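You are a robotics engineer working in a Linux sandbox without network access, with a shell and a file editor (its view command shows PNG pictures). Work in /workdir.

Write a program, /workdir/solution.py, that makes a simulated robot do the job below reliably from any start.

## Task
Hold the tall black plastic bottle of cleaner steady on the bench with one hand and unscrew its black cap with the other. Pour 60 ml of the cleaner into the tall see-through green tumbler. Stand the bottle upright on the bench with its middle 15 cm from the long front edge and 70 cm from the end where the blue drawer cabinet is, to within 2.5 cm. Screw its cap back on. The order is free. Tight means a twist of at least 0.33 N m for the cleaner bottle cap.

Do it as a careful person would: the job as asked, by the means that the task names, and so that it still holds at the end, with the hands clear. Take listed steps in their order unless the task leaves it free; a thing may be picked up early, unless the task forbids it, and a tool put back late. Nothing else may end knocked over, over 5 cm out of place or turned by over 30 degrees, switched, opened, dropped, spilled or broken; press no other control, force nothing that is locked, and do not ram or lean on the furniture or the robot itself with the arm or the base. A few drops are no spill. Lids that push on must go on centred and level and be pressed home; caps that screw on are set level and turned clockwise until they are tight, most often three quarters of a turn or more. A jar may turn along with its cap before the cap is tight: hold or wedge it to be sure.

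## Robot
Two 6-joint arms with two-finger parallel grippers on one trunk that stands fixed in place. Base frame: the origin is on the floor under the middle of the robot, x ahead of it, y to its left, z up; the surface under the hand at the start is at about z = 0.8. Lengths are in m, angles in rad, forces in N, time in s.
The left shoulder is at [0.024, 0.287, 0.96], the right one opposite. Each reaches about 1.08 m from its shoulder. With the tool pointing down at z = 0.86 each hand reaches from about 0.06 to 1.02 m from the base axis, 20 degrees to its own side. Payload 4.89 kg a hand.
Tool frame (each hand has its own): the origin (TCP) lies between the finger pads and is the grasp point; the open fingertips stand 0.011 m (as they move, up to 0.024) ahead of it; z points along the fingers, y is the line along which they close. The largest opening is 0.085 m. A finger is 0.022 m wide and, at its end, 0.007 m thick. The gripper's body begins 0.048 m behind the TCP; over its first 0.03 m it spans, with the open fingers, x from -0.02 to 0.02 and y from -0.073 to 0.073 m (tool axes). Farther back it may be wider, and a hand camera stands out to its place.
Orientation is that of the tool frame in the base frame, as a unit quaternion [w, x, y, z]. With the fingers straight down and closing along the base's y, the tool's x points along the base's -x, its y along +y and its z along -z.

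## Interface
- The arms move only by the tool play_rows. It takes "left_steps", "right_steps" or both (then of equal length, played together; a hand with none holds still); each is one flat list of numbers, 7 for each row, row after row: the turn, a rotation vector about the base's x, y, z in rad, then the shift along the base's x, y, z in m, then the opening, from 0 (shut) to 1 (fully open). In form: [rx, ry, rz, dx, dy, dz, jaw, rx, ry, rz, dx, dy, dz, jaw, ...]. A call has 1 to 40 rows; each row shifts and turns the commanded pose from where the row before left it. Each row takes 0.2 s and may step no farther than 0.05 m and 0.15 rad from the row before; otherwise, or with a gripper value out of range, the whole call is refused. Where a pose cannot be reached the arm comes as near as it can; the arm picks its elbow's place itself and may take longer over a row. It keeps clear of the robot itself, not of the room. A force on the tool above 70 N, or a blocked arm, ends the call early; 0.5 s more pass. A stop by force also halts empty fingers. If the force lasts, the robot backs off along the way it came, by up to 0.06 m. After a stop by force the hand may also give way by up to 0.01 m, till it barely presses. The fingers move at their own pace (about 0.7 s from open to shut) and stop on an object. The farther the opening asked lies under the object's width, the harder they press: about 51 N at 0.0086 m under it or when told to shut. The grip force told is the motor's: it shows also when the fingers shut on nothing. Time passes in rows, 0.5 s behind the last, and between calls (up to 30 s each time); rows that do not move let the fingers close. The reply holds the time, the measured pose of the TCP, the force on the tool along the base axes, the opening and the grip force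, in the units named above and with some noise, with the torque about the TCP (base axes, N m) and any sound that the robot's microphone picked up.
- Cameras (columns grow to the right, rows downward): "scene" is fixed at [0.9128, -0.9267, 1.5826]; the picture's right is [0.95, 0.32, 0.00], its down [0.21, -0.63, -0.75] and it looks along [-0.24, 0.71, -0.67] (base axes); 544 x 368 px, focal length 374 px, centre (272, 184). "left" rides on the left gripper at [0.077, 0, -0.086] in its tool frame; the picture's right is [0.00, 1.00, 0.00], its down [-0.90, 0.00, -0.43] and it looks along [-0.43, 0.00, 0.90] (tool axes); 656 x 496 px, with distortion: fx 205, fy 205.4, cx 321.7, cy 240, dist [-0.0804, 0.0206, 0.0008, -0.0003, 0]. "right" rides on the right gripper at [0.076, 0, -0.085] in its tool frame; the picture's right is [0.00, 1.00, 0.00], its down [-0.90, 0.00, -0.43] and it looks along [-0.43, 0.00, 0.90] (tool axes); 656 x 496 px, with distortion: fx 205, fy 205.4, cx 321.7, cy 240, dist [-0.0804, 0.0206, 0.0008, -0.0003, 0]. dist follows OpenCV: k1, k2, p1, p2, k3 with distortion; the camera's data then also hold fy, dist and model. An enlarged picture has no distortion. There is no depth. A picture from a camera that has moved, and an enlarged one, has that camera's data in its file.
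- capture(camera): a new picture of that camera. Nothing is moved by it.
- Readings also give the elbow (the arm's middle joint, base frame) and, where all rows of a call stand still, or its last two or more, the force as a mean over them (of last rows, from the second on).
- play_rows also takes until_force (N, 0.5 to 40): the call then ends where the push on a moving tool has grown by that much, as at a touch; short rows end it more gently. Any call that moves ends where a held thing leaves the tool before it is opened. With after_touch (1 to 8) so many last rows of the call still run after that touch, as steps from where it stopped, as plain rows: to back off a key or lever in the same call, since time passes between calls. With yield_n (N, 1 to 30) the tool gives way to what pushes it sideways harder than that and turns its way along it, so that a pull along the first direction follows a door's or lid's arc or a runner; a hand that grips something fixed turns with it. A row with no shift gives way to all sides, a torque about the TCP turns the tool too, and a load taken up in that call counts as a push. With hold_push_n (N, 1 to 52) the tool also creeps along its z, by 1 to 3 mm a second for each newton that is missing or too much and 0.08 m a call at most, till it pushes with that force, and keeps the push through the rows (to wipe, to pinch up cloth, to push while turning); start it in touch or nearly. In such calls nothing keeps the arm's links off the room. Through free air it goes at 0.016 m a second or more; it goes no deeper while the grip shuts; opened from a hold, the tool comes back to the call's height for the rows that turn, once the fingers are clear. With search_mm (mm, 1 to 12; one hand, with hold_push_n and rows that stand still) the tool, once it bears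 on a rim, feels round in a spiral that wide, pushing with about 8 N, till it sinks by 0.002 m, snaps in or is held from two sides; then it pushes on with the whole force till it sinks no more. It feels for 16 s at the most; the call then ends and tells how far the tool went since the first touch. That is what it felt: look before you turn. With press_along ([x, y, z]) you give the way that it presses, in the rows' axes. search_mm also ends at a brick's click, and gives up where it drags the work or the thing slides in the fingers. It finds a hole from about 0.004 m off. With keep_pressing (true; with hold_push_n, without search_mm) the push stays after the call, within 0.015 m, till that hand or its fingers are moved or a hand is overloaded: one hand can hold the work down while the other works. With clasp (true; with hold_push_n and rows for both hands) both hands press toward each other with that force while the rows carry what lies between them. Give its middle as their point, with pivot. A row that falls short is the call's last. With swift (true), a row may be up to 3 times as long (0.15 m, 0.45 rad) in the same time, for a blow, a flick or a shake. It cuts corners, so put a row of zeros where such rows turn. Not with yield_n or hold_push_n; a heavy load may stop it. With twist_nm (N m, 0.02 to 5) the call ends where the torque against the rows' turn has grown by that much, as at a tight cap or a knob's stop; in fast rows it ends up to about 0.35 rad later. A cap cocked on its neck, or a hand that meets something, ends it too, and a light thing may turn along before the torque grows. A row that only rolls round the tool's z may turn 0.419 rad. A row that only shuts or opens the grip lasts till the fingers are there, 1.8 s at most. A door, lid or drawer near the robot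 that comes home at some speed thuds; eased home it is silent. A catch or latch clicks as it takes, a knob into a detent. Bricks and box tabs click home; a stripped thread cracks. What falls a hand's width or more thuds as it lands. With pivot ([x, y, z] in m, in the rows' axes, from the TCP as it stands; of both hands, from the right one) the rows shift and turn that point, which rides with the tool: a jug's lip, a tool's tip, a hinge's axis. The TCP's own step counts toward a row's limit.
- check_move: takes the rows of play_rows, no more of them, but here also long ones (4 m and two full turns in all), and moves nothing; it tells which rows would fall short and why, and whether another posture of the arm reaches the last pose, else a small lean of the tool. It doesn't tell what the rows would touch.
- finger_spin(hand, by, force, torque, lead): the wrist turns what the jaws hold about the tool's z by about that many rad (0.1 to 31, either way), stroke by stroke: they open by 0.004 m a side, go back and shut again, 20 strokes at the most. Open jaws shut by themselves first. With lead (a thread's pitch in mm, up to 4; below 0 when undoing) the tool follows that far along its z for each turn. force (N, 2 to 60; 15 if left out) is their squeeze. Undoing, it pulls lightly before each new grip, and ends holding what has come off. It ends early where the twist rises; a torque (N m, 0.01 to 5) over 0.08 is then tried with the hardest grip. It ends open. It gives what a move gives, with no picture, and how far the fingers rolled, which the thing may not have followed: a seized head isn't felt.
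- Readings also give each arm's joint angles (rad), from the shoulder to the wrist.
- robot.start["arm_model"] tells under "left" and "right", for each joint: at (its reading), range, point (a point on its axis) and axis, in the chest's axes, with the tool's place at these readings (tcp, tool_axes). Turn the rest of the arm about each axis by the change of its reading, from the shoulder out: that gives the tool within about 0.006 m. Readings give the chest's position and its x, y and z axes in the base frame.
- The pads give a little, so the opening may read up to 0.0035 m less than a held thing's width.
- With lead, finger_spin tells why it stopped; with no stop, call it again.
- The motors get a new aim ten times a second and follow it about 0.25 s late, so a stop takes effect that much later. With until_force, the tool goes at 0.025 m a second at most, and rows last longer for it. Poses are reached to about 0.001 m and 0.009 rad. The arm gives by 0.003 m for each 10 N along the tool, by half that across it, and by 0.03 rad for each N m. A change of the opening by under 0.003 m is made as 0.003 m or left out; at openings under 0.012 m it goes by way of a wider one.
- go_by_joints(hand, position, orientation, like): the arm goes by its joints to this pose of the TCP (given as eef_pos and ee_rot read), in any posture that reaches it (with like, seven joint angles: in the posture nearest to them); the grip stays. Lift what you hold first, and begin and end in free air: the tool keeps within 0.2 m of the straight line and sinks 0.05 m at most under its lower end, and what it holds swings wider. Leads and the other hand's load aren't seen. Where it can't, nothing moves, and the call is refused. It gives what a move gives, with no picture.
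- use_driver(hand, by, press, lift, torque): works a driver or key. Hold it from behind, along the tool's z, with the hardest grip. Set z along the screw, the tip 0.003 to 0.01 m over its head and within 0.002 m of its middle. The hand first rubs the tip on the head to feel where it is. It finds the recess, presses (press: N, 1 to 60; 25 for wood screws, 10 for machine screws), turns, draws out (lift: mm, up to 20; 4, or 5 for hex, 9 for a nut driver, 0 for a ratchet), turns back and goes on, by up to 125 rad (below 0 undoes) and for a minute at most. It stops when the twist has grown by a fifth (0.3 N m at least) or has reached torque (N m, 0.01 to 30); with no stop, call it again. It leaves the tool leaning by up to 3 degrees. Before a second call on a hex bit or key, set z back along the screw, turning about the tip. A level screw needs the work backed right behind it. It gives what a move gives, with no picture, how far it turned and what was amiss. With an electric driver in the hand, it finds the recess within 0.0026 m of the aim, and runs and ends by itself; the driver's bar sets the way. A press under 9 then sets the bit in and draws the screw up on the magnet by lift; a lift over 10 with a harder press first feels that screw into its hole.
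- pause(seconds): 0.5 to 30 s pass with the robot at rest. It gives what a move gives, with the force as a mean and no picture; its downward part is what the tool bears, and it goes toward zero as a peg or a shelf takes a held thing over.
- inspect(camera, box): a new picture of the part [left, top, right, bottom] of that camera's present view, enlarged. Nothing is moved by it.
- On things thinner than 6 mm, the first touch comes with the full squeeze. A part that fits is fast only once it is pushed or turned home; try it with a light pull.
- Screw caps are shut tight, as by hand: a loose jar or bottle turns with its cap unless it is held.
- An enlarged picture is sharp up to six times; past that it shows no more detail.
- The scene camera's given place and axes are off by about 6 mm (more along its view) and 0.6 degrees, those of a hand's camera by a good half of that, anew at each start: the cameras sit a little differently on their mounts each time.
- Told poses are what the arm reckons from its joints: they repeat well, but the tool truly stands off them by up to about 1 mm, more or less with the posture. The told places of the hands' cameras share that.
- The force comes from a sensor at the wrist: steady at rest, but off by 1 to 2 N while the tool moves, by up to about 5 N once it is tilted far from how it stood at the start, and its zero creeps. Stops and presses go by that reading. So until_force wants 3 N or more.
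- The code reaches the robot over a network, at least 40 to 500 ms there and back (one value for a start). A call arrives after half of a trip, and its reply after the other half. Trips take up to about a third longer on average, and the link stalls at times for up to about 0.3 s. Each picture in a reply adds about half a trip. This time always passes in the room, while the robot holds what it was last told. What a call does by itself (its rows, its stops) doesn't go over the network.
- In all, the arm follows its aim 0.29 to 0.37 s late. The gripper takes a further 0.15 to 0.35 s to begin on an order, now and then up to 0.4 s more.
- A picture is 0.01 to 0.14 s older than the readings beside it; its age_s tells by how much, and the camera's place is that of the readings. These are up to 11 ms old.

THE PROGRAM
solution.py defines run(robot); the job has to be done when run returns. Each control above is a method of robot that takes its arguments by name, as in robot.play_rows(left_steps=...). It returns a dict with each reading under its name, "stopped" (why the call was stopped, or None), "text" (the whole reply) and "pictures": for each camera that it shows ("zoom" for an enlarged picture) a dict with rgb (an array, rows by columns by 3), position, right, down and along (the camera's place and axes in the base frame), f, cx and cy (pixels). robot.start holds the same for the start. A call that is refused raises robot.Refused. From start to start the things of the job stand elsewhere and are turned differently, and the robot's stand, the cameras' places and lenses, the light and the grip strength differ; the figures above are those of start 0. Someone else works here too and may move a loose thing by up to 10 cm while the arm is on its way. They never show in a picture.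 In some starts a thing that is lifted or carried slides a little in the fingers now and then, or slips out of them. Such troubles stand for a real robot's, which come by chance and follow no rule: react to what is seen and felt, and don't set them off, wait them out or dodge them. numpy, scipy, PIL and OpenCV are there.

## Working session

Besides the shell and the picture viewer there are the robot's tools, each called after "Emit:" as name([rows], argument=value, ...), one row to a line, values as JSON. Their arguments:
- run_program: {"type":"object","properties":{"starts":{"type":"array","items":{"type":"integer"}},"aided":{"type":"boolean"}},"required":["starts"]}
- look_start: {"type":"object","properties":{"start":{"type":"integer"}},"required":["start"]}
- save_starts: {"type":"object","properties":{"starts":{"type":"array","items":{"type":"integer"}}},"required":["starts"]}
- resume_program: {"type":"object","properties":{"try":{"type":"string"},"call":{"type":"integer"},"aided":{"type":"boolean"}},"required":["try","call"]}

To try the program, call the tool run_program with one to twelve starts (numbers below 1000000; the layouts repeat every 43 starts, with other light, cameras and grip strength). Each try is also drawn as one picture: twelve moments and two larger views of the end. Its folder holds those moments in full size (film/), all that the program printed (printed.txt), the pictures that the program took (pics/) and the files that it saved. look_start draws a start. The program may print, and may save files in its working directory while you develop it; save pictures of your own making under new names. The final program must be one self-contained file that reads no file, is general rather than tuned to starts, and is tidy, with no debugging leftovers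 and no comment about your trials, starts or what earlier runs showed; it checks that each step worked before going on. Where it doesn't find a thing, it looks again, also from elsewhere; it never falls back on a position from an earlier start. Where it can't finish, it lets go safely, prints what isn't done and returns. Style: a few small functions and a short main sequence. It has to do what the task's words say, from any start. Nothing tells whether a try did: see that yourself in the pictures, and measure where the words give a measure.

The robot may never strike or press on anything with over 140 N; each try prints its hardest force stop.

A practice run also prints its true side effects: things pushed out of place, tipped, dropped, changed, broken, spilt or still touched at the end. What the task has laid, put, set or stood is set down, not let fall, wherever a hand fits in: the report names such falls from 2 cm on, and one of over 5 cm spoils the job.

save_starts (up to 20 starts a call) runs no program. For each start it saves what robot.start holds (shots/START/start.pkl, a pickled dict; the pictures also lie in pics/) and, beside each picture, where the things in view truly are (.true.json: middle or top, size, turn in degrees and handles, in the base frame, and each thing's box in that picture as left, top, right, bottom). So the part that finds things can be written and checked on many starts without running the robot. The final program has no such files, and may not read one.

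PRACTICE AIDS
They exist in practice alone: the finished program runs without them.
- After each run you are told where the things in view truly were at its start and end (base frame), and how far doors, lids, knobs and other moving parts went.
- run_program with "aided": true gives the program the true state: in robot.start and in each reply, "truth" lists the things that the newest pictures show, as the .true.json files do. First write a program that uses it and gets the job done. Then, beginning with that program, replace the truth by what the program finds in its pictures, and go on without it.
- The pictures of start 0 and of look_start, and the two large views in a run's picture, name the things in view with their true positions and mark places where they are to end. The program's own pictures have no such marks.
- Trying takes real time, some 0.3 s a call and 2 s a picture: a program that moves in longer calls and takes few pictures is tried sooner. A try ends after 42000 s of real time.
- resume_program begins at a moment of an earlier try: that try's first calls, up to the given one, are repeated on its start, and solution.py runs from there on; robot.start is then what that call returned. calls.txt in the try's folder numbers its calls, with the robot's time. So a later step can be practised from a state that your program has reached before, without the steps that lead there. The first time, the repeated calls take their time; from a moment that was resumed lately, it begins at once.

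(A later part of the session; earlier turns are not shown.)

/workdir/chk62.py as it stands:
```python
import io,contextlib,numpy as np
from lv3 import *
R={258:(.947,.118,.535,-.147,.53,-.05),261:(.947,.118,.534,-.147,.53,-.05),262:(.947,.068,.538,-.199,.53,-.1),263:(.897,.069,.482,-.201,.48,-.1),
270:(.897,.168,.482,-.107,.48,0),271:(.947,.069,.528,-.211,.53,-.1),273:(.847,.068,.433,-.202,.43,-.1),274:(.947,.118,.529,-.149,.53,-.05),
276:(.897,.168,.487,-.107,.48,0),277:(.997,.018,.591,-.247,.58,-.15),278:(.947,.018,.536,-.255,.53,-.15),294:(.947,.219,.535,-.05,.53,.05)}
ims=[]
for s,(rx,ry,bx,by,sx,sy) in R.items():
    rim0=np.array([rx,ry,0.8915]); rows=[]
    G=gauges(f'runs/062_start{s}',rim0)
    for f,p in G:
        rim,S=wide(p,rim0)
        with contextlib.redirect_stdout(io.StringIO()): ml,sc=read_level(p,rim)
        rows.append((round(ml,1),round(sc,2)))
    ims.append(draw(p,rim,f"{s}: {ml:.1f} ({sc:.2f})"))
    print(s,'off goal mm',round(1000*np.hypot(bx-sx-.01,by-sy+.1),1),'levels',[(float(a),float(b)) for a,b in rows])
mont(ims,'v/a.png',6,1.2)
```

Emit:
run_program(starts=[313,314,315,316,317,318,319,320,321,322,323,324])

```text
start 313: the program ran to its end; ended at 349 s after 176 calls; force stops 0; side effects: none; picture: runs/076_start313/film.png
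truly, at the start (base frame, m): cleaner bottle middle [0.494, 0.044, 0.882], turned -79.0 degrees; rinse tumbler middle [0.897, 0.168, 0.846], turned -90.0 degrees; front bench strip top [0.48, 0.0, 0.8], turned -90.0 degrees; cleaner bottle cap middle [0.494, 0.044, 0.962], turned -79.0 degrees; big cleaning brush middle [0.739, -0.08, 0.804], turned -4.0 degrees; small cleaning brush middle [0.724, -0.067, 0.803], turned -51.0 degrees; wooden clay tool middle [0.774, -0.149, 0.805], turned -94.0 degrees; small plastic cup middle [0.767, -0.002, 0.816], turned -90.0 degrees; steel pick middle [0.781, -0.167, 0.803], turned -85.0 degrees; sculpting spatula middle [0.789, -0.178, 0.802], turned -84.0 degrees; spout cap middle [0.868, -0.315, 0.931], turned -90.0 degrees; airbrush handle middle [0.707, 0.074, 0.806], turned -6.0 degrees; pliers handle middle [0.804, -0.198, 0.806], turned to -0.0 degrees (shut 0.0, open 28.0)
truly, at the end (base frame, m): cleaner bottle middle [0.478, -0.102, 0.882], turned -89.0 degrees; rinse tumbler middle [0.897, 0.168, 0.846], turned -90.0 degrees; front bench strip top [0.48, 0.0, 0.8], turned -90.0 degrees; cleaner bottle cap middle [0.478, -0.102, 0.962], turned -96.0 degrees; airbrush handle middle [0.707, 0.074, 0.806], turned -6.0 degrees; big cleaning brush middle [0.739, -0.08, 0.804], turned -4.0 degrees; small cleaning brush middle [0.724, -0.067, 0.803], turned -51.0 degrees; airbrush body middle [0.756, 0.053, 0.808], turned 101.0 degrees; air valve middle [0.736, 0.119, 0.806], turned 51.0 degrees; small plastic cup middle [0.767, -0.002, 0.816], turned -90.0 degrees; paper towel middle [0.775, 0.018, 0.803], its own corners [[0.65, 0.156, 0.8], [0.647, -0.098, 0.8], [0.899, -0.127, 0.8], [0.894, 0.14, 0.833]],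 100% lying open; needle guide middle [0.779, 0.111, 0.803], turned -174.0 degrees; wooden clay tool middle [0.774, -0.149, 0.805], turned -94.0 degrees; blue paintbrush middle [0.789, -0.086, 0.803], turned -58.0 degrees; steel pick middle [0.781, -0.167, 0.803], turned -85.0 degrees; sculpting spatula middle [0.789, -0.178, 0.802], turned -84.0 degrees
truly, parts that move: pliers handle turns from 0 (shut) to 28 (open) degrees: -0 at the start, -0 to -0 on the way, -0 at the end; turntable plate turns from 0 (shut) to 360 (open) degrees: 0 at the start, 0 to 0 on the way, 0 at the end; spray trigger slides from 0 (shut) to 3 (open) mm: -0 at the start, -0 to -0 on the way, -0 at the end; regulator knob turns from 0 (shut) to 280 (open) degrees: 0 at the start, 0 to 0 on the way, 0 at the end
Poured 60 ml.
Done.

start 314: the program ran to its end; ended at 365 s after 176 calls; force stops 0; side effects: none; picture: runs/076_start314/film.png
truly, at the start (base frame, m): cleaner bottle middle [0.534, -0.058, 0.882], turned -96.0 degrees; rinse tumbler middle [0.947, 0.068, 0.846], turned -90.0 degrees; front bench strip top [0.53, -0.1, 0.8], turned -90.0 degrees; cleaner bottle cap middle [0.534, -0.058, 0.962], turned -96.0 degrees; airbrush handle middle [0.757, -0.026, 0.806], turned -6.0 degrees; air valve middle [0.786, 0.019, 0.806], turned 51.0 degrees; needle case middle [0.834, 0.094, 0.808], turned 69.0 degrees
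truly, at the end (base frame, m): cleaner bottle middle [0.531, -0.199, 0.882], turned -95.0 degrees; rinse tumbler middle [0.947, 0.068, 0.846], turned -90.0 degrees; front bench strip top [0.53, -0.1, 0.8], turned -90.0 degrees; cleaner bottle cap middle [0.531, -0.199, 0.962], turned -106.0 degrees; airbrush handle middle [0.757, -0.026, 0.806], turned -6.0 degrees; big cleaning brush middle [0.789, -0.18, 0.804], turned -4.0 degrees; small cleaning brush middle [0.774, -0.167, 0.803], turned -51.0 degrees; airbrush body middle [0.806, -0.047, 0.808], turned 101.0 degrees; air valve middle [0.786, 0.019, 0.806], turned 51.0 degrees; small plastic cup middle [0.817, -0.102, 0.816], turned -90.0 degrees; spring guide middle [0.806, 0.002, 0.805], turned 9.0 degrees; paper towel middle [0.825, -0.082, 0.803], its own corners [[0.7, 0.056, 0.8], [0.697, -0.198, 0.8], [0.949, -0.227, 0.8], [0.944, 0.04, 0.833]], 100% lying open; needle guide middle [0.829, 0.011, 0.803], turned -174.0 degrees; wooden clay tool middle [0.824, -0.249, 0.805], turned -94.0 degrees; blue paintbrush middle [0.839, -0.186, 0.803], turned -58.0 degrees; steel pick middle [0.831, -0.267, 0.803], turned -85.0 degrees
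truly, parts that move: turntable plate turns from 0 (shut) to 360 (open) degrees: 0 at the start, 0 to 0 on the way, 0 at the end; spray trigger slides from 0 (shut) to 3 (open) mm: -0 at the start, -0 to -0 on the way, -0 at the end; regulator knob turns from 0 (shut) to 280 (open) degrees: 0 at the start, 0 to 0 on the way, 0 at the end; compressor power key slides from 0 (shut) to 2 (open) mm: -0 at the start, -0 to -0 on the way, -0 at the end; pliers handle turns from 0 (shut) to 28 (open) degrees: -0 at the start, -0 to -0 on the way, -0 at the end
Poured 61 ml.
Done.

start 315: the program ran to its end; ended at 346 s after 174 calls; force stops 0; side effects: none; picture: runs/076_start315/film.png
truly, at the start (base frame, m): cleaner bottle middle [0.542, 0.08, 0.882], turned 123.0 degrees; rinse tumbler middle [0.947, 0.219, 0.846], turned -90.0 degrees; front bench strip top [0.53, 0.05, 0.8], turned -90.0 degrees; cleaner bottle cap middle [0.542, 0.08, 0.962], turned 123.0 degrees
truly, at the end (base frame, m): cleaner bottle middle [0.529, -0.054, 0.882], turned 122.0 degrees; rinse tumbler middle [0.947, 0.219, 0.846], turned -90.0 degrees; front bench strip top [0.53, 0.05, 0.8], turned -90.0 degrees; cleaner bottle cap middle [0.529, -0.054, 0.962], turned 111.0 degrees; airbrush handle middle [0.757, 0.124, 0.806], turned -6.0 degrees; big cleaning brush middle [0.789, -0.03, 0.804], turned -4.0 degrees; small cleaning brush middle [0.774, -0.017, 0.803], turned -51.0 degrees; airbrush body middle [0.806, 0.103, 0.808], turned 101.0 degrees; air valve middle [0.786, 0.169, 0.806], turned 51.0 degrees; small plastic cup middle [0.817, 0.048, 0.816], turned -90.0 degrees; spring guide middle [0.806, 0.153, 0.805], turned 9.0 degrees;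 paper towel middle [0.825, 0.069, 0.803], its own corners [[0.7, 0.206, 0.8], [0.697, -0.048, 0.8], [0.949, -0.077, 0.8], [0.944, 0.19, 0.833]], 100% lying open; wooden clay tool middle [0.824, -0.099, 0.805], turned -94.0 degrees; needle guide middle [0.829, 0.161, 0.803], turned -174.0 degrees; blue paintbrush middle [0.839, -0.036, 0.803], turned -58.0 degrees; steel pick middle [0.831, -0.117, 0.803], turned -85.0 degrees
truly, parts that move: turntable plate turns from 0 (shut) to 360 (open) degrees: 0 at the start, 0 to 0 on the way, 0 at the end; spray trigger slides from 0 (shut) to 3 (open) mm: -0 at the start, -0 to -0 on the way, -0 at the end; regulator knob turns from 0 (shut) to 280 (open) degrees: 0 at the start, 0 to 0 on the way, 0 at the end; pliers handle turns from 0 (shut) to 28 (open) degrees: -0 at the start, -0 to -0 on the way, -0 at the end
Poured 59 ml.
Done.

start 316: the program ran to its end; ended at 346 s after 176 calls; force stops 0; side effects: none; picture: runs/076_start316/film.png
truly, at the start (base frame, m): cleaner bottle middle [0.471, -0.044, 0.882], turned 40.0 degrees; rinse tumbler middle [0.847, 0.069, 0.846], turned -90.0 degrees; front bench strip top [0.43, -0.1, 0.8], turned -90.0 degrees; cleaner bottle cap middle [0.471, -0.044, 0.962], turned 40.0 degrees; needle case middle [0.734, 0.095, 0.808], turned 69.0 degrees; air valve middle [0.686, 0.019, 0.806], turned 51.0 degrees; airbrush handle middle [0.657, -0.026, 0.806], turned -6.0 degrees; green paint jar cap middle [0.847, 0.136, 0.872], turned -15.0 degrees; needle guide middle [0.729, 0.011, 0.803], turned -174.0 degrees; teal paint bottle cap middle [0.889, 0.111, 0.897], turned -90.0 degrees; blue paint bottle cap middle [0.865, 0.245, 0.865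], turned -90.0 degrees; airbrush body middle [0.706, -0.047, 0.808], turned 101.0 degrees
truly, at the end (base frame, m): cleaner bottle middle [0.435, -0.199, 0.882], turned 50.0 degrees; rinse tumbler middle [0.847, 0.069, 0.846], turned -90.0 degrees; front bench strip top [0.43, -0.1, 0.8], turned -90.0 degrees; cleaner bottle cap middle [0.435, -0.199, 0.962], turned 24.0 degrees; airbrush handle middle [0.657, -0.026, 0.806], turned -6.0 degrees; big cleaning brush middle [0.689, -0.18, 0.804], turned -4.0 degrees; small cleaning brush middle [0.674, -0.167, 0.803], turned -51.0 degrees; airbrush body middle [0.706, -0.047, 0.808], turned 101.0 degrees; air valve middle [0.686, 0.019, 0.806], turned 51.0 degrees; small plastic cup middle [0.717, -0.102, 0.816], turned -90.0 degrees; paper towel middle [0.725, -0.081, 0.803], its own corners [[0.6, 0.056, 0.8], [0.597, -0.198, 0.8], [0.849, -0.227, 0.8], [0.844, 0.04, 0.833]], 100% lying open; needle guide middle [0.729, 0.011, 0.803], turned -174.0 degrees; wooden clay tool middle [0.724, -0.249, 0.805], turned -94.0 degrees; blue paintbrush middle [0.739, -0.186, 0.803], turned -58.0 degrees; steel pick middle [0.731, -0.267, 0.803], turned -85.0 degrees; sculpting spatula middle [0.739, -0.277, 0.802], turned -84.0 degrees
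truly, parts that move: turntable plate turns from 0 (shut) to 360 (open) degrees: 0 at the start, 0 to 0 on the way, 0 at the end; spray trigger slides from 0 (shut) to 3 (open) mm: -0 at the start, -0 to -0 on the way, -0 at the end; regulator knob turns from 0 (shut) to 280 (open) degrees: 0 at the start, 0 to 0 on the way, 0 at the end; drain lever turns from 0 (shut) to 90 (open) degrees: -0 at the start, -0 to -0 on the way, -0 at the end; compressor power key slides from 0 (shut) to 2 (open) mm: -0 at the start, -0 to -0 on the way, -0 at the end; pliers handle turns from 0 (shut) to 28 (open) degrees: -0 at the start, -0 to -0 on the way, -0 at the end
Poured 58 ml.
Done.

start 317: the program ran to its end; ended at 343 s after 176 calls; force stops 0; side effects: none; picture: runs/076_start317/film.png
truly, at the start (base frame, m): cleaner bottle middle [0.551, -0.019, 0.882], turned -149.0 degrees; rinse tumbler middle [0.947, 0.119, 0.846], turned -90.0 degrees; front bench strip top [0.53, -0.05, 0.8], turned -90.0 degrees; cleaner bottle cap middle [0.551, -0.019, 0.962], turned -149.0 degrees; spray trigger middle [0.825, 0.55, 0.897], slid to -0.0 (shut 0.0, open 0.003); whole airbrush middle [0.814, 0.55, 0.877], turned -90.0 degrees; needle case middle [0.834, 0.145, 0.808], turned 69.0 degrees; green paint jar cap middle [0.947, 0.186, 0.872], turned -15.0 degrees; blue paint bottle cap middle [0.965, 0.295, 0.865], turned -90.0 degrees; air valve middle [0.786, 0.069, 0.806], turned 51.0 degrees; air hose middle [0.795, 0.548, 0.813]; regulator knob middle [0.991, 0.5, 0.984], turned to 0.0 degrees (shut 0.0, open 280.0)
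truly, at the end (base frame, m): cleaner bottle middle [0.533, -0.146, 0.882], turned -160.0 degrees; rinse tumbler middle [0.947, 0.119, 0.846], turned -90.0 degrees; front bench strip top [0.53, -0.05, 0.8], turned -90.0 degrees; cleaner bottle cap middle [0.533, -0.146, 0.962], turned -170.0 degrees; airbrush handle middle [0.757, 0.024, 0.806], turned -6.0 degrees; big cleaning brush middle [0.789, -0.13, 0.804], turned -4.0 degrees; small cleaning brush middle [0.774, -0.117, 0.803], turned -51.0 degrees; airbrush body middle [0.806, 0.003, 0.808], turned 101.0 degrees; air valve middle [0.786, 0.069, 0.806], turned 51.0 degrees; small plastic cup middle [0.817, -0.052, 0.816], turned -90.0 degrees; paper towel middle [0.825, -0.031, 0.803], its own corners [[0.7, 0.106, 0.8], [0.697, -0.148, 0.8], [0.949, -0.177, 0.8], [0.944, 0.09, 0.833]], 100% lying open; needle guide middle [0.829, 0.061, 0.803], turned -174.0 degrees; wooden clay tool middle [0.824, -0.199, 0.805], turned -94.0 degrees; blue paintbrush middle [0.839, -0.136, 0.803], turned -58.0 degrees; steel pick middle [0.831, -0.217, 0.803], turned -85.0 degrees; sculpting spatula middle [0.839, -0.227, 0.802], turned -84.0 degrees
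truly, parts that move: spray trigger slides from 0 (shut) to 3 (open) mm: -0 at the start, -0 to -0 on the way, -0 at the end; regulator knob turns from 0 (shut) to 280 (open) degrees: 0 at the start, 0 to 0 on the way, 0 at the end; turntable plate turns from 0 (shut) to 360 (open) degrees: 0 at the start, 0 to 0 on the way, 0 at the end; pliers handle turns from 0 (shut) to 28 (open) degrees: -0 at the start, -0 to -0 on the way, -0 at the end
Poured 60 ml.
Done.

start 318: the program ran to its end; ended at 405 s after 176 calls; force stops 0; side effects: none; picture: runs/076_start318/film.png
truly, at the start (base frame, m): cleaner bottle middle [0.502, 0.035, 0.882], turned -148.0 degrees; rinse tumbler middle [0.847, 0.168, 0.846], turned -90.0 degrees; front bench strip top [0.43, 0.0, 0.8], turned -90.0 degrees; cleaner bottle cap middle [0.502, 0.035, 0.962], turned -148.0 degrees; air valve middle [0.686, 0.119, 0.806], turned 51.0 degrees; airbrush handle middle [0.657, 0.074, 0.806], turned -6.0 degrees; needle case middle [0.734, 0.194, 0.808], turned 69.0 degrees; needle guide middle [0.729, 0.111, 0.803], turned -174.0 degrees; airbrush body middle [0.706, 0.053, 0.808], turned 101.0 degrees; green paint jar cap middle [0.847, 0.236, 0.872], turned -15.0 degrees
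truly, at the end (base frame, m): cleaner bottle middle [0.436, -0.098, 0.882], turned -155.0 degrees; rinse tumbler middle [0.847, 0.168, 0.846], turned -90.0 degrees; front bench strip top [0.43, 0.0, 0.8], turned -90.0 degrees; cleaner bottle cap middle [0.436, -0.098, 0.962], turned -169.0 degrees; airbrush handle middle [0.657, 0.074, 0.806], turned -6.0 degrees; big cleaning brush middle [0.689, -0.08, 0.804], turned -4.0 degrees; small cleaning brush middle [0.674, -0.067, 0.803], turned -51.0 degrees; airbrush body middle [0.706, 0.053, 0.808], turned 101.0 degrees; air valve middle [0.686, 0.119, 0.806], turned 51.0 degrees; small plastic cup middle [0.717, -0.002, 0.816], turned -90.0 degrees; paper towel middle [0.725, 0.018, 0.803], its own corners [[0.6, 0.156, 0.8], [0.597, -0.098, 0.8], [0.849, -0.127, 0.8], [0.844, 0.14, 0.833]], 100% lying open; needle guide middle [0.729, 0.111, 0.803], turned -174.0 degrees; wooden clay tool middle [0.724, -0.149, 0.805], turned -94.0 degrees; blue paintbrush middle [0.739, -0.086, 0.803], turned -58.0 degrees; steel pick middle [0.731, -0.167, 0.803], turned -85.0 degrees; sculpting spatula middle [0.739, -0.178, 0.802], turned -84.0 degrees
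truly, parts that move: turntable plate turns from 0 (shut) to 360 (open) degrees: 0 at the start, 0 to 0 on the way, 0 at the end; spray trigger slides from 0 (shut) to 3 (open) mm: -0 at the start, -0 to -0 on the way, -0 at the end; regulator knob turns from 0 (shut) to 280 (open) degrees: 0 at the start, 0 to 0 on the way, 0 at the end; pliers handle turns from 0 (shut) to 28 (open) degrees: -0 at the start, -0 to -0 on the way, -0 at the end
Poured 61 ml.
Done.

start 319: the program ran to its end; ended at 369 s after 176 calls; force stops 0; side effects: none; picture: runs/076_start319/film.png
truly, at the start (base frame, m): cleaner bottle middle [0.536, 0.049, 0.882], turned 130.0 degrees; rinse tumbler middle [0.897, 0.168, 0.846], turned -90.0 degrees; front bench strip top [0.48, 0.0, 0.8], turned -90.0 degrees; cleaner bottle cap middle [0.536, 0.049, 0.962], turned 130.0 degrees; spout cap middle [0.868, -0.315, 0.931], turned -90.0 degrees; wooden clay tool middle [0.774, -0.149, 0.805], turned -94.0 degrees
truly, at the end (base frame, m): cleaner bottle middle [0.482, -0.104, 0.882], turned 123.0 degrees; rinse tumbler middle [0.897, 0.168, 0.846], turned -90.0 degrees; front bench strip top [0.48, 0.0, 0.8], turned -90.0 degrees; cleaner bottle cap middle [0.482, -0.104, 0.962], turned 115.0 degrees; airbrush handle middle [0.707, 0.074, 0.806], turned -6.0 degrees; big cleaning brush middle [0.739, -0.08, 0.804], turned -4.0 degrees; airbrush body middle [0.756, 0.053, 0.808], turned 101.0 degrees; air valve middle [0.736, 0.119, 0.806], turned 51.0 degrees; small plastic cup middle [0.767, -0.002, 0.816], turned -90.0 degrees; paper towel middle [0.775, 0.018, 0.803], its own corners [[0.65, 0.156, 0.8], [0.647, -0.098, 0.8], [0.899, -0.127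, 0.8], [0.894, 0.14, 0.833]], 100% lying open; needle guide middle [0.779, 0.111, 0.803], turned -174.0 degrees; wooden clay tool middle [0.774, -0.149, 0.805], turned -94.0 degrees; blue paintbrush middle [0.789, -0.086, 0.803], turned -58.0 degrees; steel pick middle [0.781, -0.167, 0.803], turned -85.0 degrees; sculpting spatula middle [0.789, -0.178, 0.802], turned -84.0 degrees; needle case middle [0.784, 0.194, 0.808], turned 69.0 degrees
truly, parts that move: turntable plate turns from 0 (shut) to 360 (open) degrees: 0 at the start, 0 to 0 on the way, 0 at the end; regulator knob turns from 0 (shut) to 280 (open) degrees: 0 at the start, 0 to 0 on the way, 0 at the end; spray trigger slides from 0 (shut) to 3 (open) mm: -0 at the start, -0 to -0 on the way, -0 at the end; pliers handle turns from 0 (shut) to 28 (open) degrees: -0 at the start, -0 to -0 on the way, -0 at the end
Poured 60 ml.
Done.

start 320: the program ran to its end; ended at 379 s after 176 calls; force stops 0; side effects: none; picture: runs/076_start320/film.png
truly, at the start (base frame, m): cleaner bottle middle [0.6, -0.11, 0.882], turned -57.0 degrees; rinse tumbler middle [0.997, 0.018, 0.846], turned -90.0 degrees; front bench strip top [0.58, -0.15, 0.8], turned -90.0 degrees; cleaner bottle cap middle [0.6, -0.11, 0.962], turned -57.0 degrees
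truly, at the end (base frame, m): cleaner bottle middle [0.584, -0.252, 0.882], turned -58.0 degrees; rinse tumbler middle [0.997, 0.018, 0.846], turned -90.0 degrees; front bench strip top [0.58, -0.15, 0.8], turned -90.0 degrees; cleaner bottle cap middle [0.584, -0.252, 0.962], turned -69.0 degrees; airbrush handle middle [0.807, -0.076, 0.806], turned -6.0 degrees; big cleaning brush middle [0.839, -0.23, 0.804], turned -4.0 degrees; small cleaning brush middle [0.824, -0.217, 0.803], turned -51.0 degrees; airbrush body middle [0.856, -0.097, 0.808], turned 101.0 degrees; air valve middle [0.836, -0.031, 0.806], turned 51.0 degrees; small plastic cup middle [0.867, -0.152, 0.816], turned -90.0 degrees; spring guide middle [0.856, -0.048, 0.805], turned 9.0 degrees; paper towel middle [0.875, -0.132, 0.803], its own corners [[0.75, 0.006, 0.8], [0.747, -0.248, 0.8], [0.999, -0.277, 0.8], [0.994, -0.01, 0.833]], 100% lying open; needle guide middle [0.879, -0.039, 0.803], turned -174.0 degrees; wooden clay tool middle [0.874, -0.299, 0.805], turned -94.0 degrees; blue paintbrush middle [0.889, -0.236, 0.803], turned -58.0 degrees; steel pick middle [0.881, -0.317, 0.803], turned -85.0 degrees
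truly, parts that move: turntable plate turns from 0 (shut) to 360 (open) degrees: 0 at the start, 0 to 0 on the way, 0 at the end; spray trigger slides from 0 (shut) to 3 (open) mm: -0 at the start, -0 to -0 on the way, -0 at the end; pliers handle turns from 0 (shut) to 28 (open) degrees: -0 at the start, -0 to -0 on the way, -0 at the end
Poured 59 ml.
Done.

start 321: the program ran to its end; ended at 389 s after 176 calls; force stops 0; side effects: none; picture: runs/076_start321/film.png
truly, at the start (base frame, m): cleaner bottle middle [0.57, -0.102, 0.882], turned -74.0 degrees; rinse tumbler middle [0.947, 0.018, 0.846], turned -90.0 degrees; front bench strip top [0.53, -0.15, 0.8], turned -90.0 degrees; cleaner bottle cap middle [0.57, -0.102, 0.962], turned -74.0 degrees
truly, at the end (base frame, m): cleaner bottle middle [0.533, -0.251, 0.882], turned -61.0 degrees; rinse tumbler middle [0.947, 0.018, 0.846], turned -90.0 degrees; front bench strip top [0.53, -0.15, 0.8], turned -90.0 degrees; cleaner bottle cap middle [0.533, -0.251, 0.962], turned -83.0 degrees; airbrush handle middle [0.757, -0.076, 0.806], turned -6.0 degrees; big cleaning brush middle [0.789, -0.23, 0.804], turned -4.0 degrees; airbrush body middle [0.806, -0.097, 0.808], turned 101.0 degrees; air valve middle [0.786, -0.031, 0.806], turned 51.0 degrees; small plastic cup middle [0.817, -0.152, 0.816], turned -90.0 degrees; paper towel middle [0.825, -0.132, 0.803], its own corners [[0.7, 0.006, 0.8], [0.697, -0.248, 0.8], [0.949, -0.277, 0.8], [0.944, -0.01, 0.833]], 100% lying open; needle guide middle [0.829, -0.039, 0.803], turned -174.0 degrees; wooden clay tool middle [0.824, -0.299, 0.805], turned -94.0 degrees; blue paintbrush middle [0.839, -0.236, 0.803],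 turned -58.0 degrees; steel pick middle [0.831, -0.317, 0.803], turned -85.0 degrees; sculpting spatula middle [0.839, -0.328, 0.802], turned -84.0 degrees; needle case middle [0.834, 0.044, 0.808], turned 69.0 degrees
truly, parts that move: turntable plate turns from 0 (shut) to 360 (open) degrees: 0 at the start, 0 to 0 on the way, 0 at the end; spray trigger slides from 0 (shut) to 3 (open) mm: -0 at the start, -0 to -0 on the way, -0 at the end; regulator knob turns from 0 (shut) to 280 (open) degrees: 0 at the start, 0 to 0 on the way, 0 at the end; compressor power key slides from 0 (shut) to 2 (open) mm: -0 at the start, -0 to -0 on the way, -0 at the end; pliers handle turns from 0 (shut) to 28 (open) degrees: -0 at the start, -0 to -0 on the way, -0 at the end
Poured 61 ml.
Done.

start 322: the program ran to its end; ended at 341 s after 176 calls; force stops 0; side effects: none; picture: runs/076_start322/film.png
truly, at the start (base frame, m): cleaner bottle middle [0.504, 0.068, 0.882], turned 155.0 degrees; rinse tumbler middle [0.897, 0.168, 0.846], turned -90.0 degrees; front bench strip top [0.48, 0.0, 0.8], turned -90.0 degrees; cleaner bottle cap middle [0.504, 0.068, 0.962], turned 155.0 degrees; spout cap middle [0.868, -0.315, 0.931], turned -90.0 degrees; wooden clay tool middle [0.774, -0.149, 0.805], turned -94.0 degrees; sculpting spatula middle [0.789, -0.178, 0.802], turned -84.0 degrees; steel pick middle [0.781, -0.167, 0.803], turned -85.0 degrees; small cleaning brush middle [0.724, -0.067, 0.803], turned -51.0 degrees; big cleaning brush middle [0.739, -0.08, 0.804], turned -4.0 degrees; pliers handle middle [0.804, -0.198, 0.806], turned to -0.0 degrees (shut 0.0, open 28.0); pliers middle [0.797, -0.214, 0.805], turned -73.0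 degrees; small plastic cup middle [0.767, -0.002, 0.816], turned -90.0 degrees; blue paintbrush middle [0.789, -0.086, 0.803], turned -58.0 degrees; needle case middle [0.784, 0.194, 0.808], turned 69.0 degrees
truly, at the end (base frame, m): cleaner bottle middle [0.488, -0.101, 0.882], turned 158.0 degrees; rinse tumbler middle [0.897, 0.168, 0.846], turned -90.0 degrees; front bench strip top [0.48, 0.0, 0.8], turned -90.0 degrees; cleaner bottle cap middle [0.488, -0.101, 0.962], turned 126.0 degrees; airbrush handle middle [0.707, 0.074, 0.806], turned -6.0 degrees; big cleaning brush middle [0.739, -0.08, 0.804], turned -4.0 degrees; small cleaning brush middle [0.724, -0.067, 0.803], turned -51.0 degrees; airbrush body middle [0.756, 0.053, 0.808], turned 101.0 degrees; air valve middle [0.736, 0.119, 0.806], turned 51.0 degrees; small plastic cup middle [0.767, -0.002, 0.816], turned -90.0 degrees; paper towel middle [0.775, 0.018, 0.803], its own corners [[0.65, 0.156, 0.8], [0.647, -0.098, 0.8], [0.899, -0.127, 0.8], [0.894, 0.14, 0.833]], 100% lying open; needle guide middle [0.779, 0.111, 0.803], turned -174.0 degrees; wooden clay tool middle [0.774, -0.149, 0.805], turned -94.0 degrees; blue paintbrush middle [0.789, -0.086, 0.803], turned -58.0 degrees; steel pick middle [0.781, -0.167, 0.803], turned -85.0 degrees; sculpting spatula middle [0.789, -0.178, 0.802], turned -84.0 degrees
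truly, parts that move: pliers handle turns from 0 (shut) to 28 (open) degrees: -0 at the start, -0 to -0 on the way, -0 at the end; turntable plate turns from 0 (shut) to 360 (open) degrees: 0 at the start, 0 to 0 on the way, 0 at the end; spray trigger slides from 0 (shut) to 3 (open) mm: -0 at the start, -0 to -0 on the way, -0 at the end; regulator knob turns from 0 (shut) to 280 (open) degrees: 0 at the start, 0 to 0 on the way, 0 at the end
Poured 58 ml.
Done.

start 323: the program ran to its end; ended at 350 s after 176 calls; force stops 0; side effects: none; picture: runs/076_start323/film.png
truly, at the start (base frame, m): cleaner bottle middle [0.45, -0.04, 0.882], turned 36.0 degrees; rinse tumbler middle [0.847, 0.068, 0.846], turned -90.0 degrees; front bench strip top [0.43, -0.1, 0.8], turned -90.0 degrees; cleaner bottle cap middle [0.45, -0.04, 0.962], turned 36.0 degrees; spout cap middle [0.818, -0.415, 0.931], turned -90.0 degrees; needle case middle [0.734, 0.094, 0.808], turned 69.0 degrees; wooden clay tool middle [0.724, -0.249, 0.805], turned -94.0 degrees; big cleaning brush middle [0.689, -0.18, 0.804], turned -4.0 degrees
truly, at the end (base frame, m): cleaner bottle middle [0.432, -0.204, 0.882], turned 35.0 degrees; rinse tumbler middle [0.847, 0.068, 0.846], turned -90.0 degrees; front bench strip top [0.43, -0.1, 0.8], turned -90.0 degrees; cleaner bottle cap middle [0.432, -0.204, 0.962], turned 18.0 degrees; airbrush handle middle [0.657, -0.026, 0.806], turned -6.0 degrees; big cleaning brush middle [0.689, -0.18, 0.804], turned -4.0 degrees; small cleaning brush middle [0.674, -0.167, 0.803], turned -51.0 degrees; airbrush body middle [0.706, -0.047, 0.808], turned 101.0 degrees; air valve middle [0.686, 0.019, 0.806], turned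 51.0 degrees; small plastic cup middle [0.717, -0.102, 0.816], turned -90.0 degrees; paper towel middle [0.725, -0.082, 0.803], its own corners [[0.6, 0.056, 0.8], [0.597, -0.198, 0.8], [0.849, -0.227, 0.8], [0.844, 0.04, 0.833]], 100% lying open; needle guide middle [0.729, 0.011, 0.803], turned -174.0 degrees; wooden clay tool middle [0.724, -0.249, 0.805], turned -94.0 degrees; blue paintbrush middle [0.739, -0.186, 0.803], turned -58.0 degrees; steel pick middle [0.731, -0.267, 0.803], turned -85.0 degrees; sculpting spatula middle [0.739, -0.278, 0.802], turned -84.0 degrees
truly, parts that move: turntable plate turns from 0 (shut) to 360 (open) degrees: 0 at the start, 0 to 0 on the way, 0 at the end; spray trigger slides from 0 (shut) to 3 (open) mm: -0 at the start, -0 to -0 on the way, -0 at the end; regulator knob turns from 0 (shut) to 280 (open) degrees: 0 at the start, 0 to 0 on the way, 0 at the end; drain lever turns from 0 (shut) to 90 (open) degrees: -0 at the start, -0 to -0 on the way, -0 at the end; compressor power key slides from 0 (shut) to 2 (open) mm: -0 at the start, -0 to -0 on the way, -0 at the end; pliers handle turns from 0 (shut) to 28 (open) degrees: -0 at the start, -0 to -0 on the way, -0 at the end
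Poured 60 ml.
Done.

start 324: the program ran to its end; ended at 343 s after 174 calls; force stops 0; side effects: none; picture: runs/076_start324/film.png
truly, at the start (base frame, m): cleaner bottle middle [0.532, 0.094, 0.882], turned 96.0 degrees; rinse tumbler middle [0.947, 0.218, 0.846], turned -90.0 degrees; front bench strip top [0.53, 0.05, 0.8], turned -90.0 degrees; cleaner bottle cap middle [0.532, 0.094, 0.962], turned 96.0 degrees; wooden clay tool middle [0.824, -0.099, 0.805], turned -94.0 degrees; sculpting spatula middle [0.839, -0.128, 0.802], turned -84.0 degrees; steel pick middle [0.831, -0.117, 0.803], turned -85.0 degrees
truly, at the end (base frame, m): cleaner bottle middle [0.535, -0.053, 0.882], turned 87.0 degrees; rinse tumbler middle [0.947, 0.218, 0.846], turned -90.0 degrees; front bench strip top [0.53, 0.05, 0.8], turned -90.0 degrees; cleaner bottle cap middle [0.535, -0.053, 0.962], turned 75.0 degrees; airbrush handle middle [0.757, 0.124, 0.806], turned -6.0 degrees; big cleaning brush middle [0.789, -0.03, 0.804], turned -4.0 degrees; small cleaning brush middle [0.774, -0.017, 0.803], turned -51.0 degrees; airbrush body middle [0.806, 0.103, 0.808], turned 101.0 degrees; air valve middle [0.786, 0.169, 0.806], turned 51.0 degrees; small plastic cup middle [0.817, 0.048, 0.816], turned -90.0 degrees; paper towel middle [0.825, 0.068, 0.803], its own corners [[0.7, 0.206, 0.8], [0.697, -0.048, 0.8], [0.949, -0.077, 0.8], [0.944, 0.19, 0.833]], 100% lying open; needle guide middle [0.829, 0.161, 0.803], turned -174.0 degrees; wooden clay tool middle [0.824, -0.099, 0.805], turned -94.0 degrees; blue paintbrush middle [0.839, -0.036, 0.803], turned -58.0 degrees; steel pick middle [0.831, -0.117, 0.803], turned -85.0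 degrees; sculpting spatula middle [0.839, -0.128, 0.802], turned -84.0 degrees
truly, parts that move: turntable plate turns from 0 (shut) to 360 (open) degrees: 0 at the start, 0 to 0 on the way, 0 at the end; regulator knob turns from 0 (shut) to 280 (open) degrees: 0 at the start, 0 to 0 on the way, 0 at the end; spray trigger slides from 0 (shut) to 3 (open) mm: -0 at the start, -0 to -0 on the way, -0 at the end; pliers handle turns from 0 (shut) to 28 (open) degrees: -0 at the start, -0 to -0 on the way, -0 at the end
Poured 59 ml.
Done.
```

```bash
cd /workdir; cmp solution.py final_v11.py && echo same; python3 - <<'E'
s=open('chk62.py').read()
a=s.index('R={'); b=s.index('ims=[]')
R='''R={313:(.897,.168,.478,-.102,.48,0),314:(.947,.068,.531,-.199,.53,-.1),315:(.947,.219,.529,-.054,.53,.05),316:(.847,.069,.435,-.199,.43,-.1),
317:(.947,.119,.533,-.146,.53,-.05),318:(.847,.168,.436,-.098,.43,0),319:(.897,.168,.482,-.104,.48,0),320:(.997,.018,.584,-.252,.58,-.15),
321:(.947,.018,.533,-.251,.53,-.15),322:(.897,.168,.488,-.101,.48,0),323:(.847,.068,.432,-.204,.43,-.1),324:(.947,.218,.535,-.053,.53,.05)}
'''
open('chk76.py','w').write(s[:a]+R+s[b:].replace('062_','076_'))
E
sh -c 'cat src/[a-f]_*.py > sol.py'; timeout 500 python3 chk76.py
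```

```text
same
313 off goal mm 12.2 levels [(24.3, 0.5), (60.2, 0.7400000095367432)]
314 off goal mm 9.1 levels [(34.0, 0.4699999988079071), (61.0, 0.7300000190734863)]
315 off goal mm 11.7 levels [(41.0, 0.7900000214576721), (59.1, 0.6899999976158142)]
316 off goal mm 5.1 levels [(38.1, 0.6299999952316284), (59.6, 0.5799999833106995)]
317 off goal mm 8.1 levels [(28.5, 0.36000001430511475), (61.8, 0.6200000047683716)]
318 off goal mm 4.5 levels [(42.0, 0.7599999904632568), (61.0, 0.6499999761581421)]
319 off goal mm 8.9 levels [(37.6, 0.7300000190734863), (61.0, 0.75)]
320 off goal mm 6.3 levels [(35.2, 0.5), (58.5, 0.7400000095367432)]
321 off goal mm 7.1 levels [(29.2, 0.4099999964237213), (59.9, 0.7599999904632568)]
322 off goal mm 2.2 levels [(32.9, 0.3799999952316284), (57.4, 0.6100000143051147)]
323 off goal mm 8.9 levels [(37.8, 0.699999988079071), (58.8, 0.7400000095367432)]
324 off goal mm 5.8 levels [(37.4, 0.38999998569488525), (58.5, 0.7200000286102295)]
```

View /workdir/v/a.png

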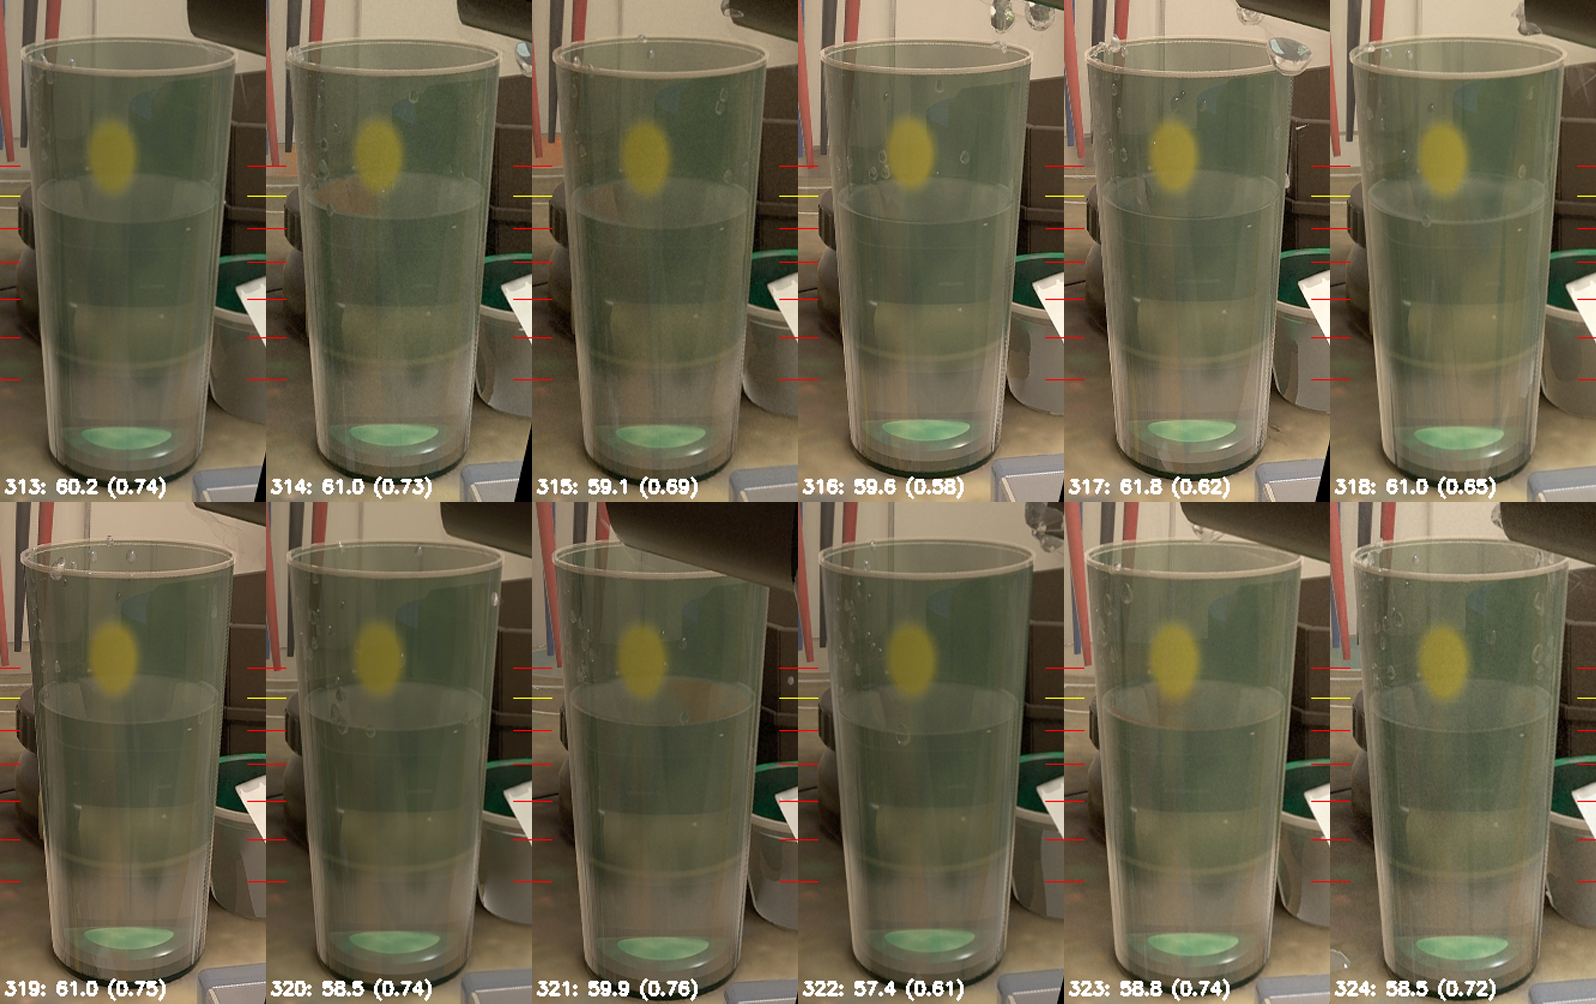

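View /workdir/runs/076_start313/film.png

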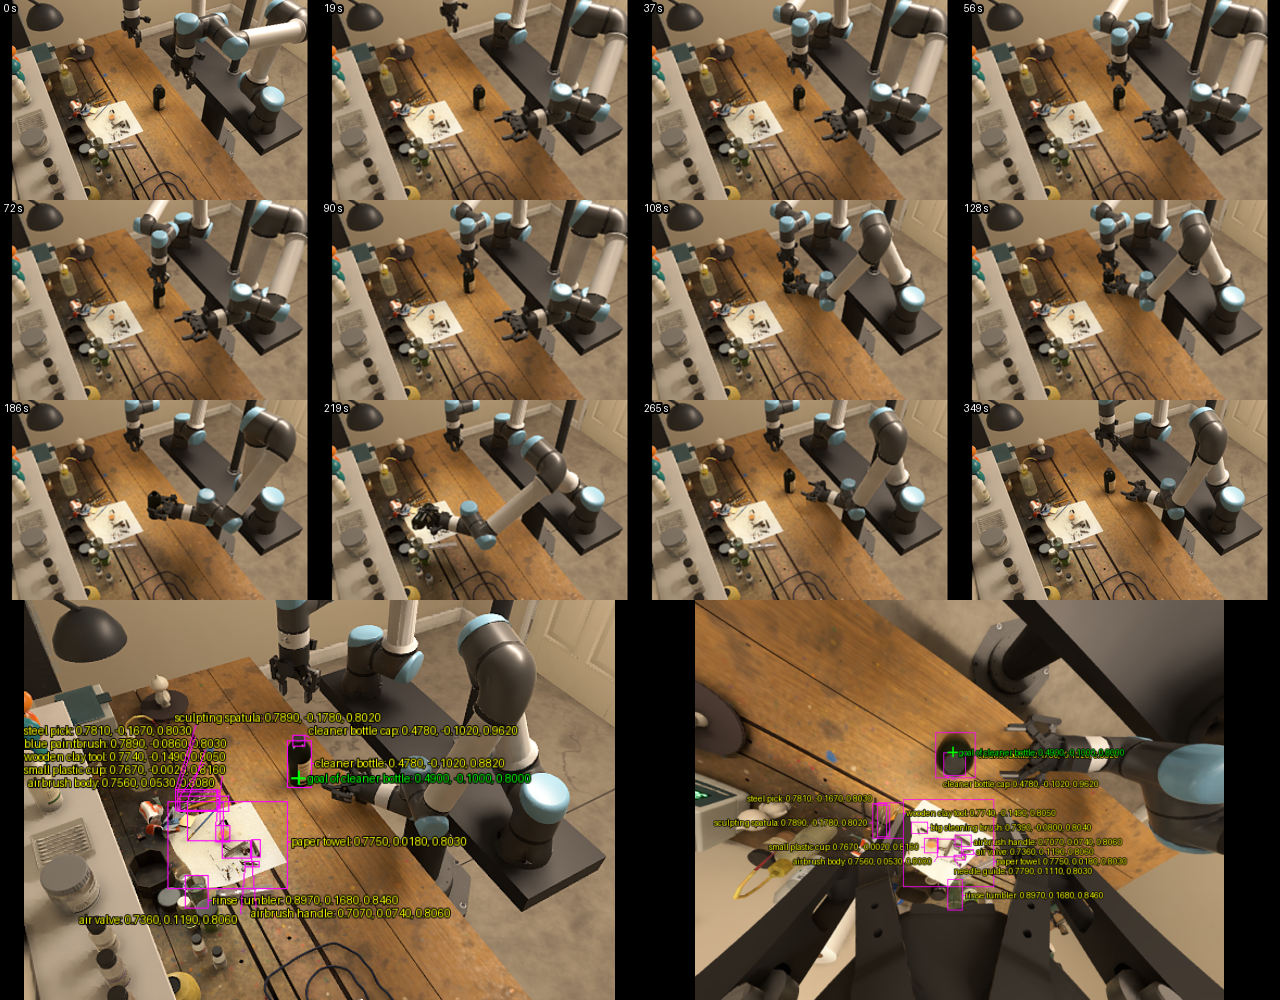

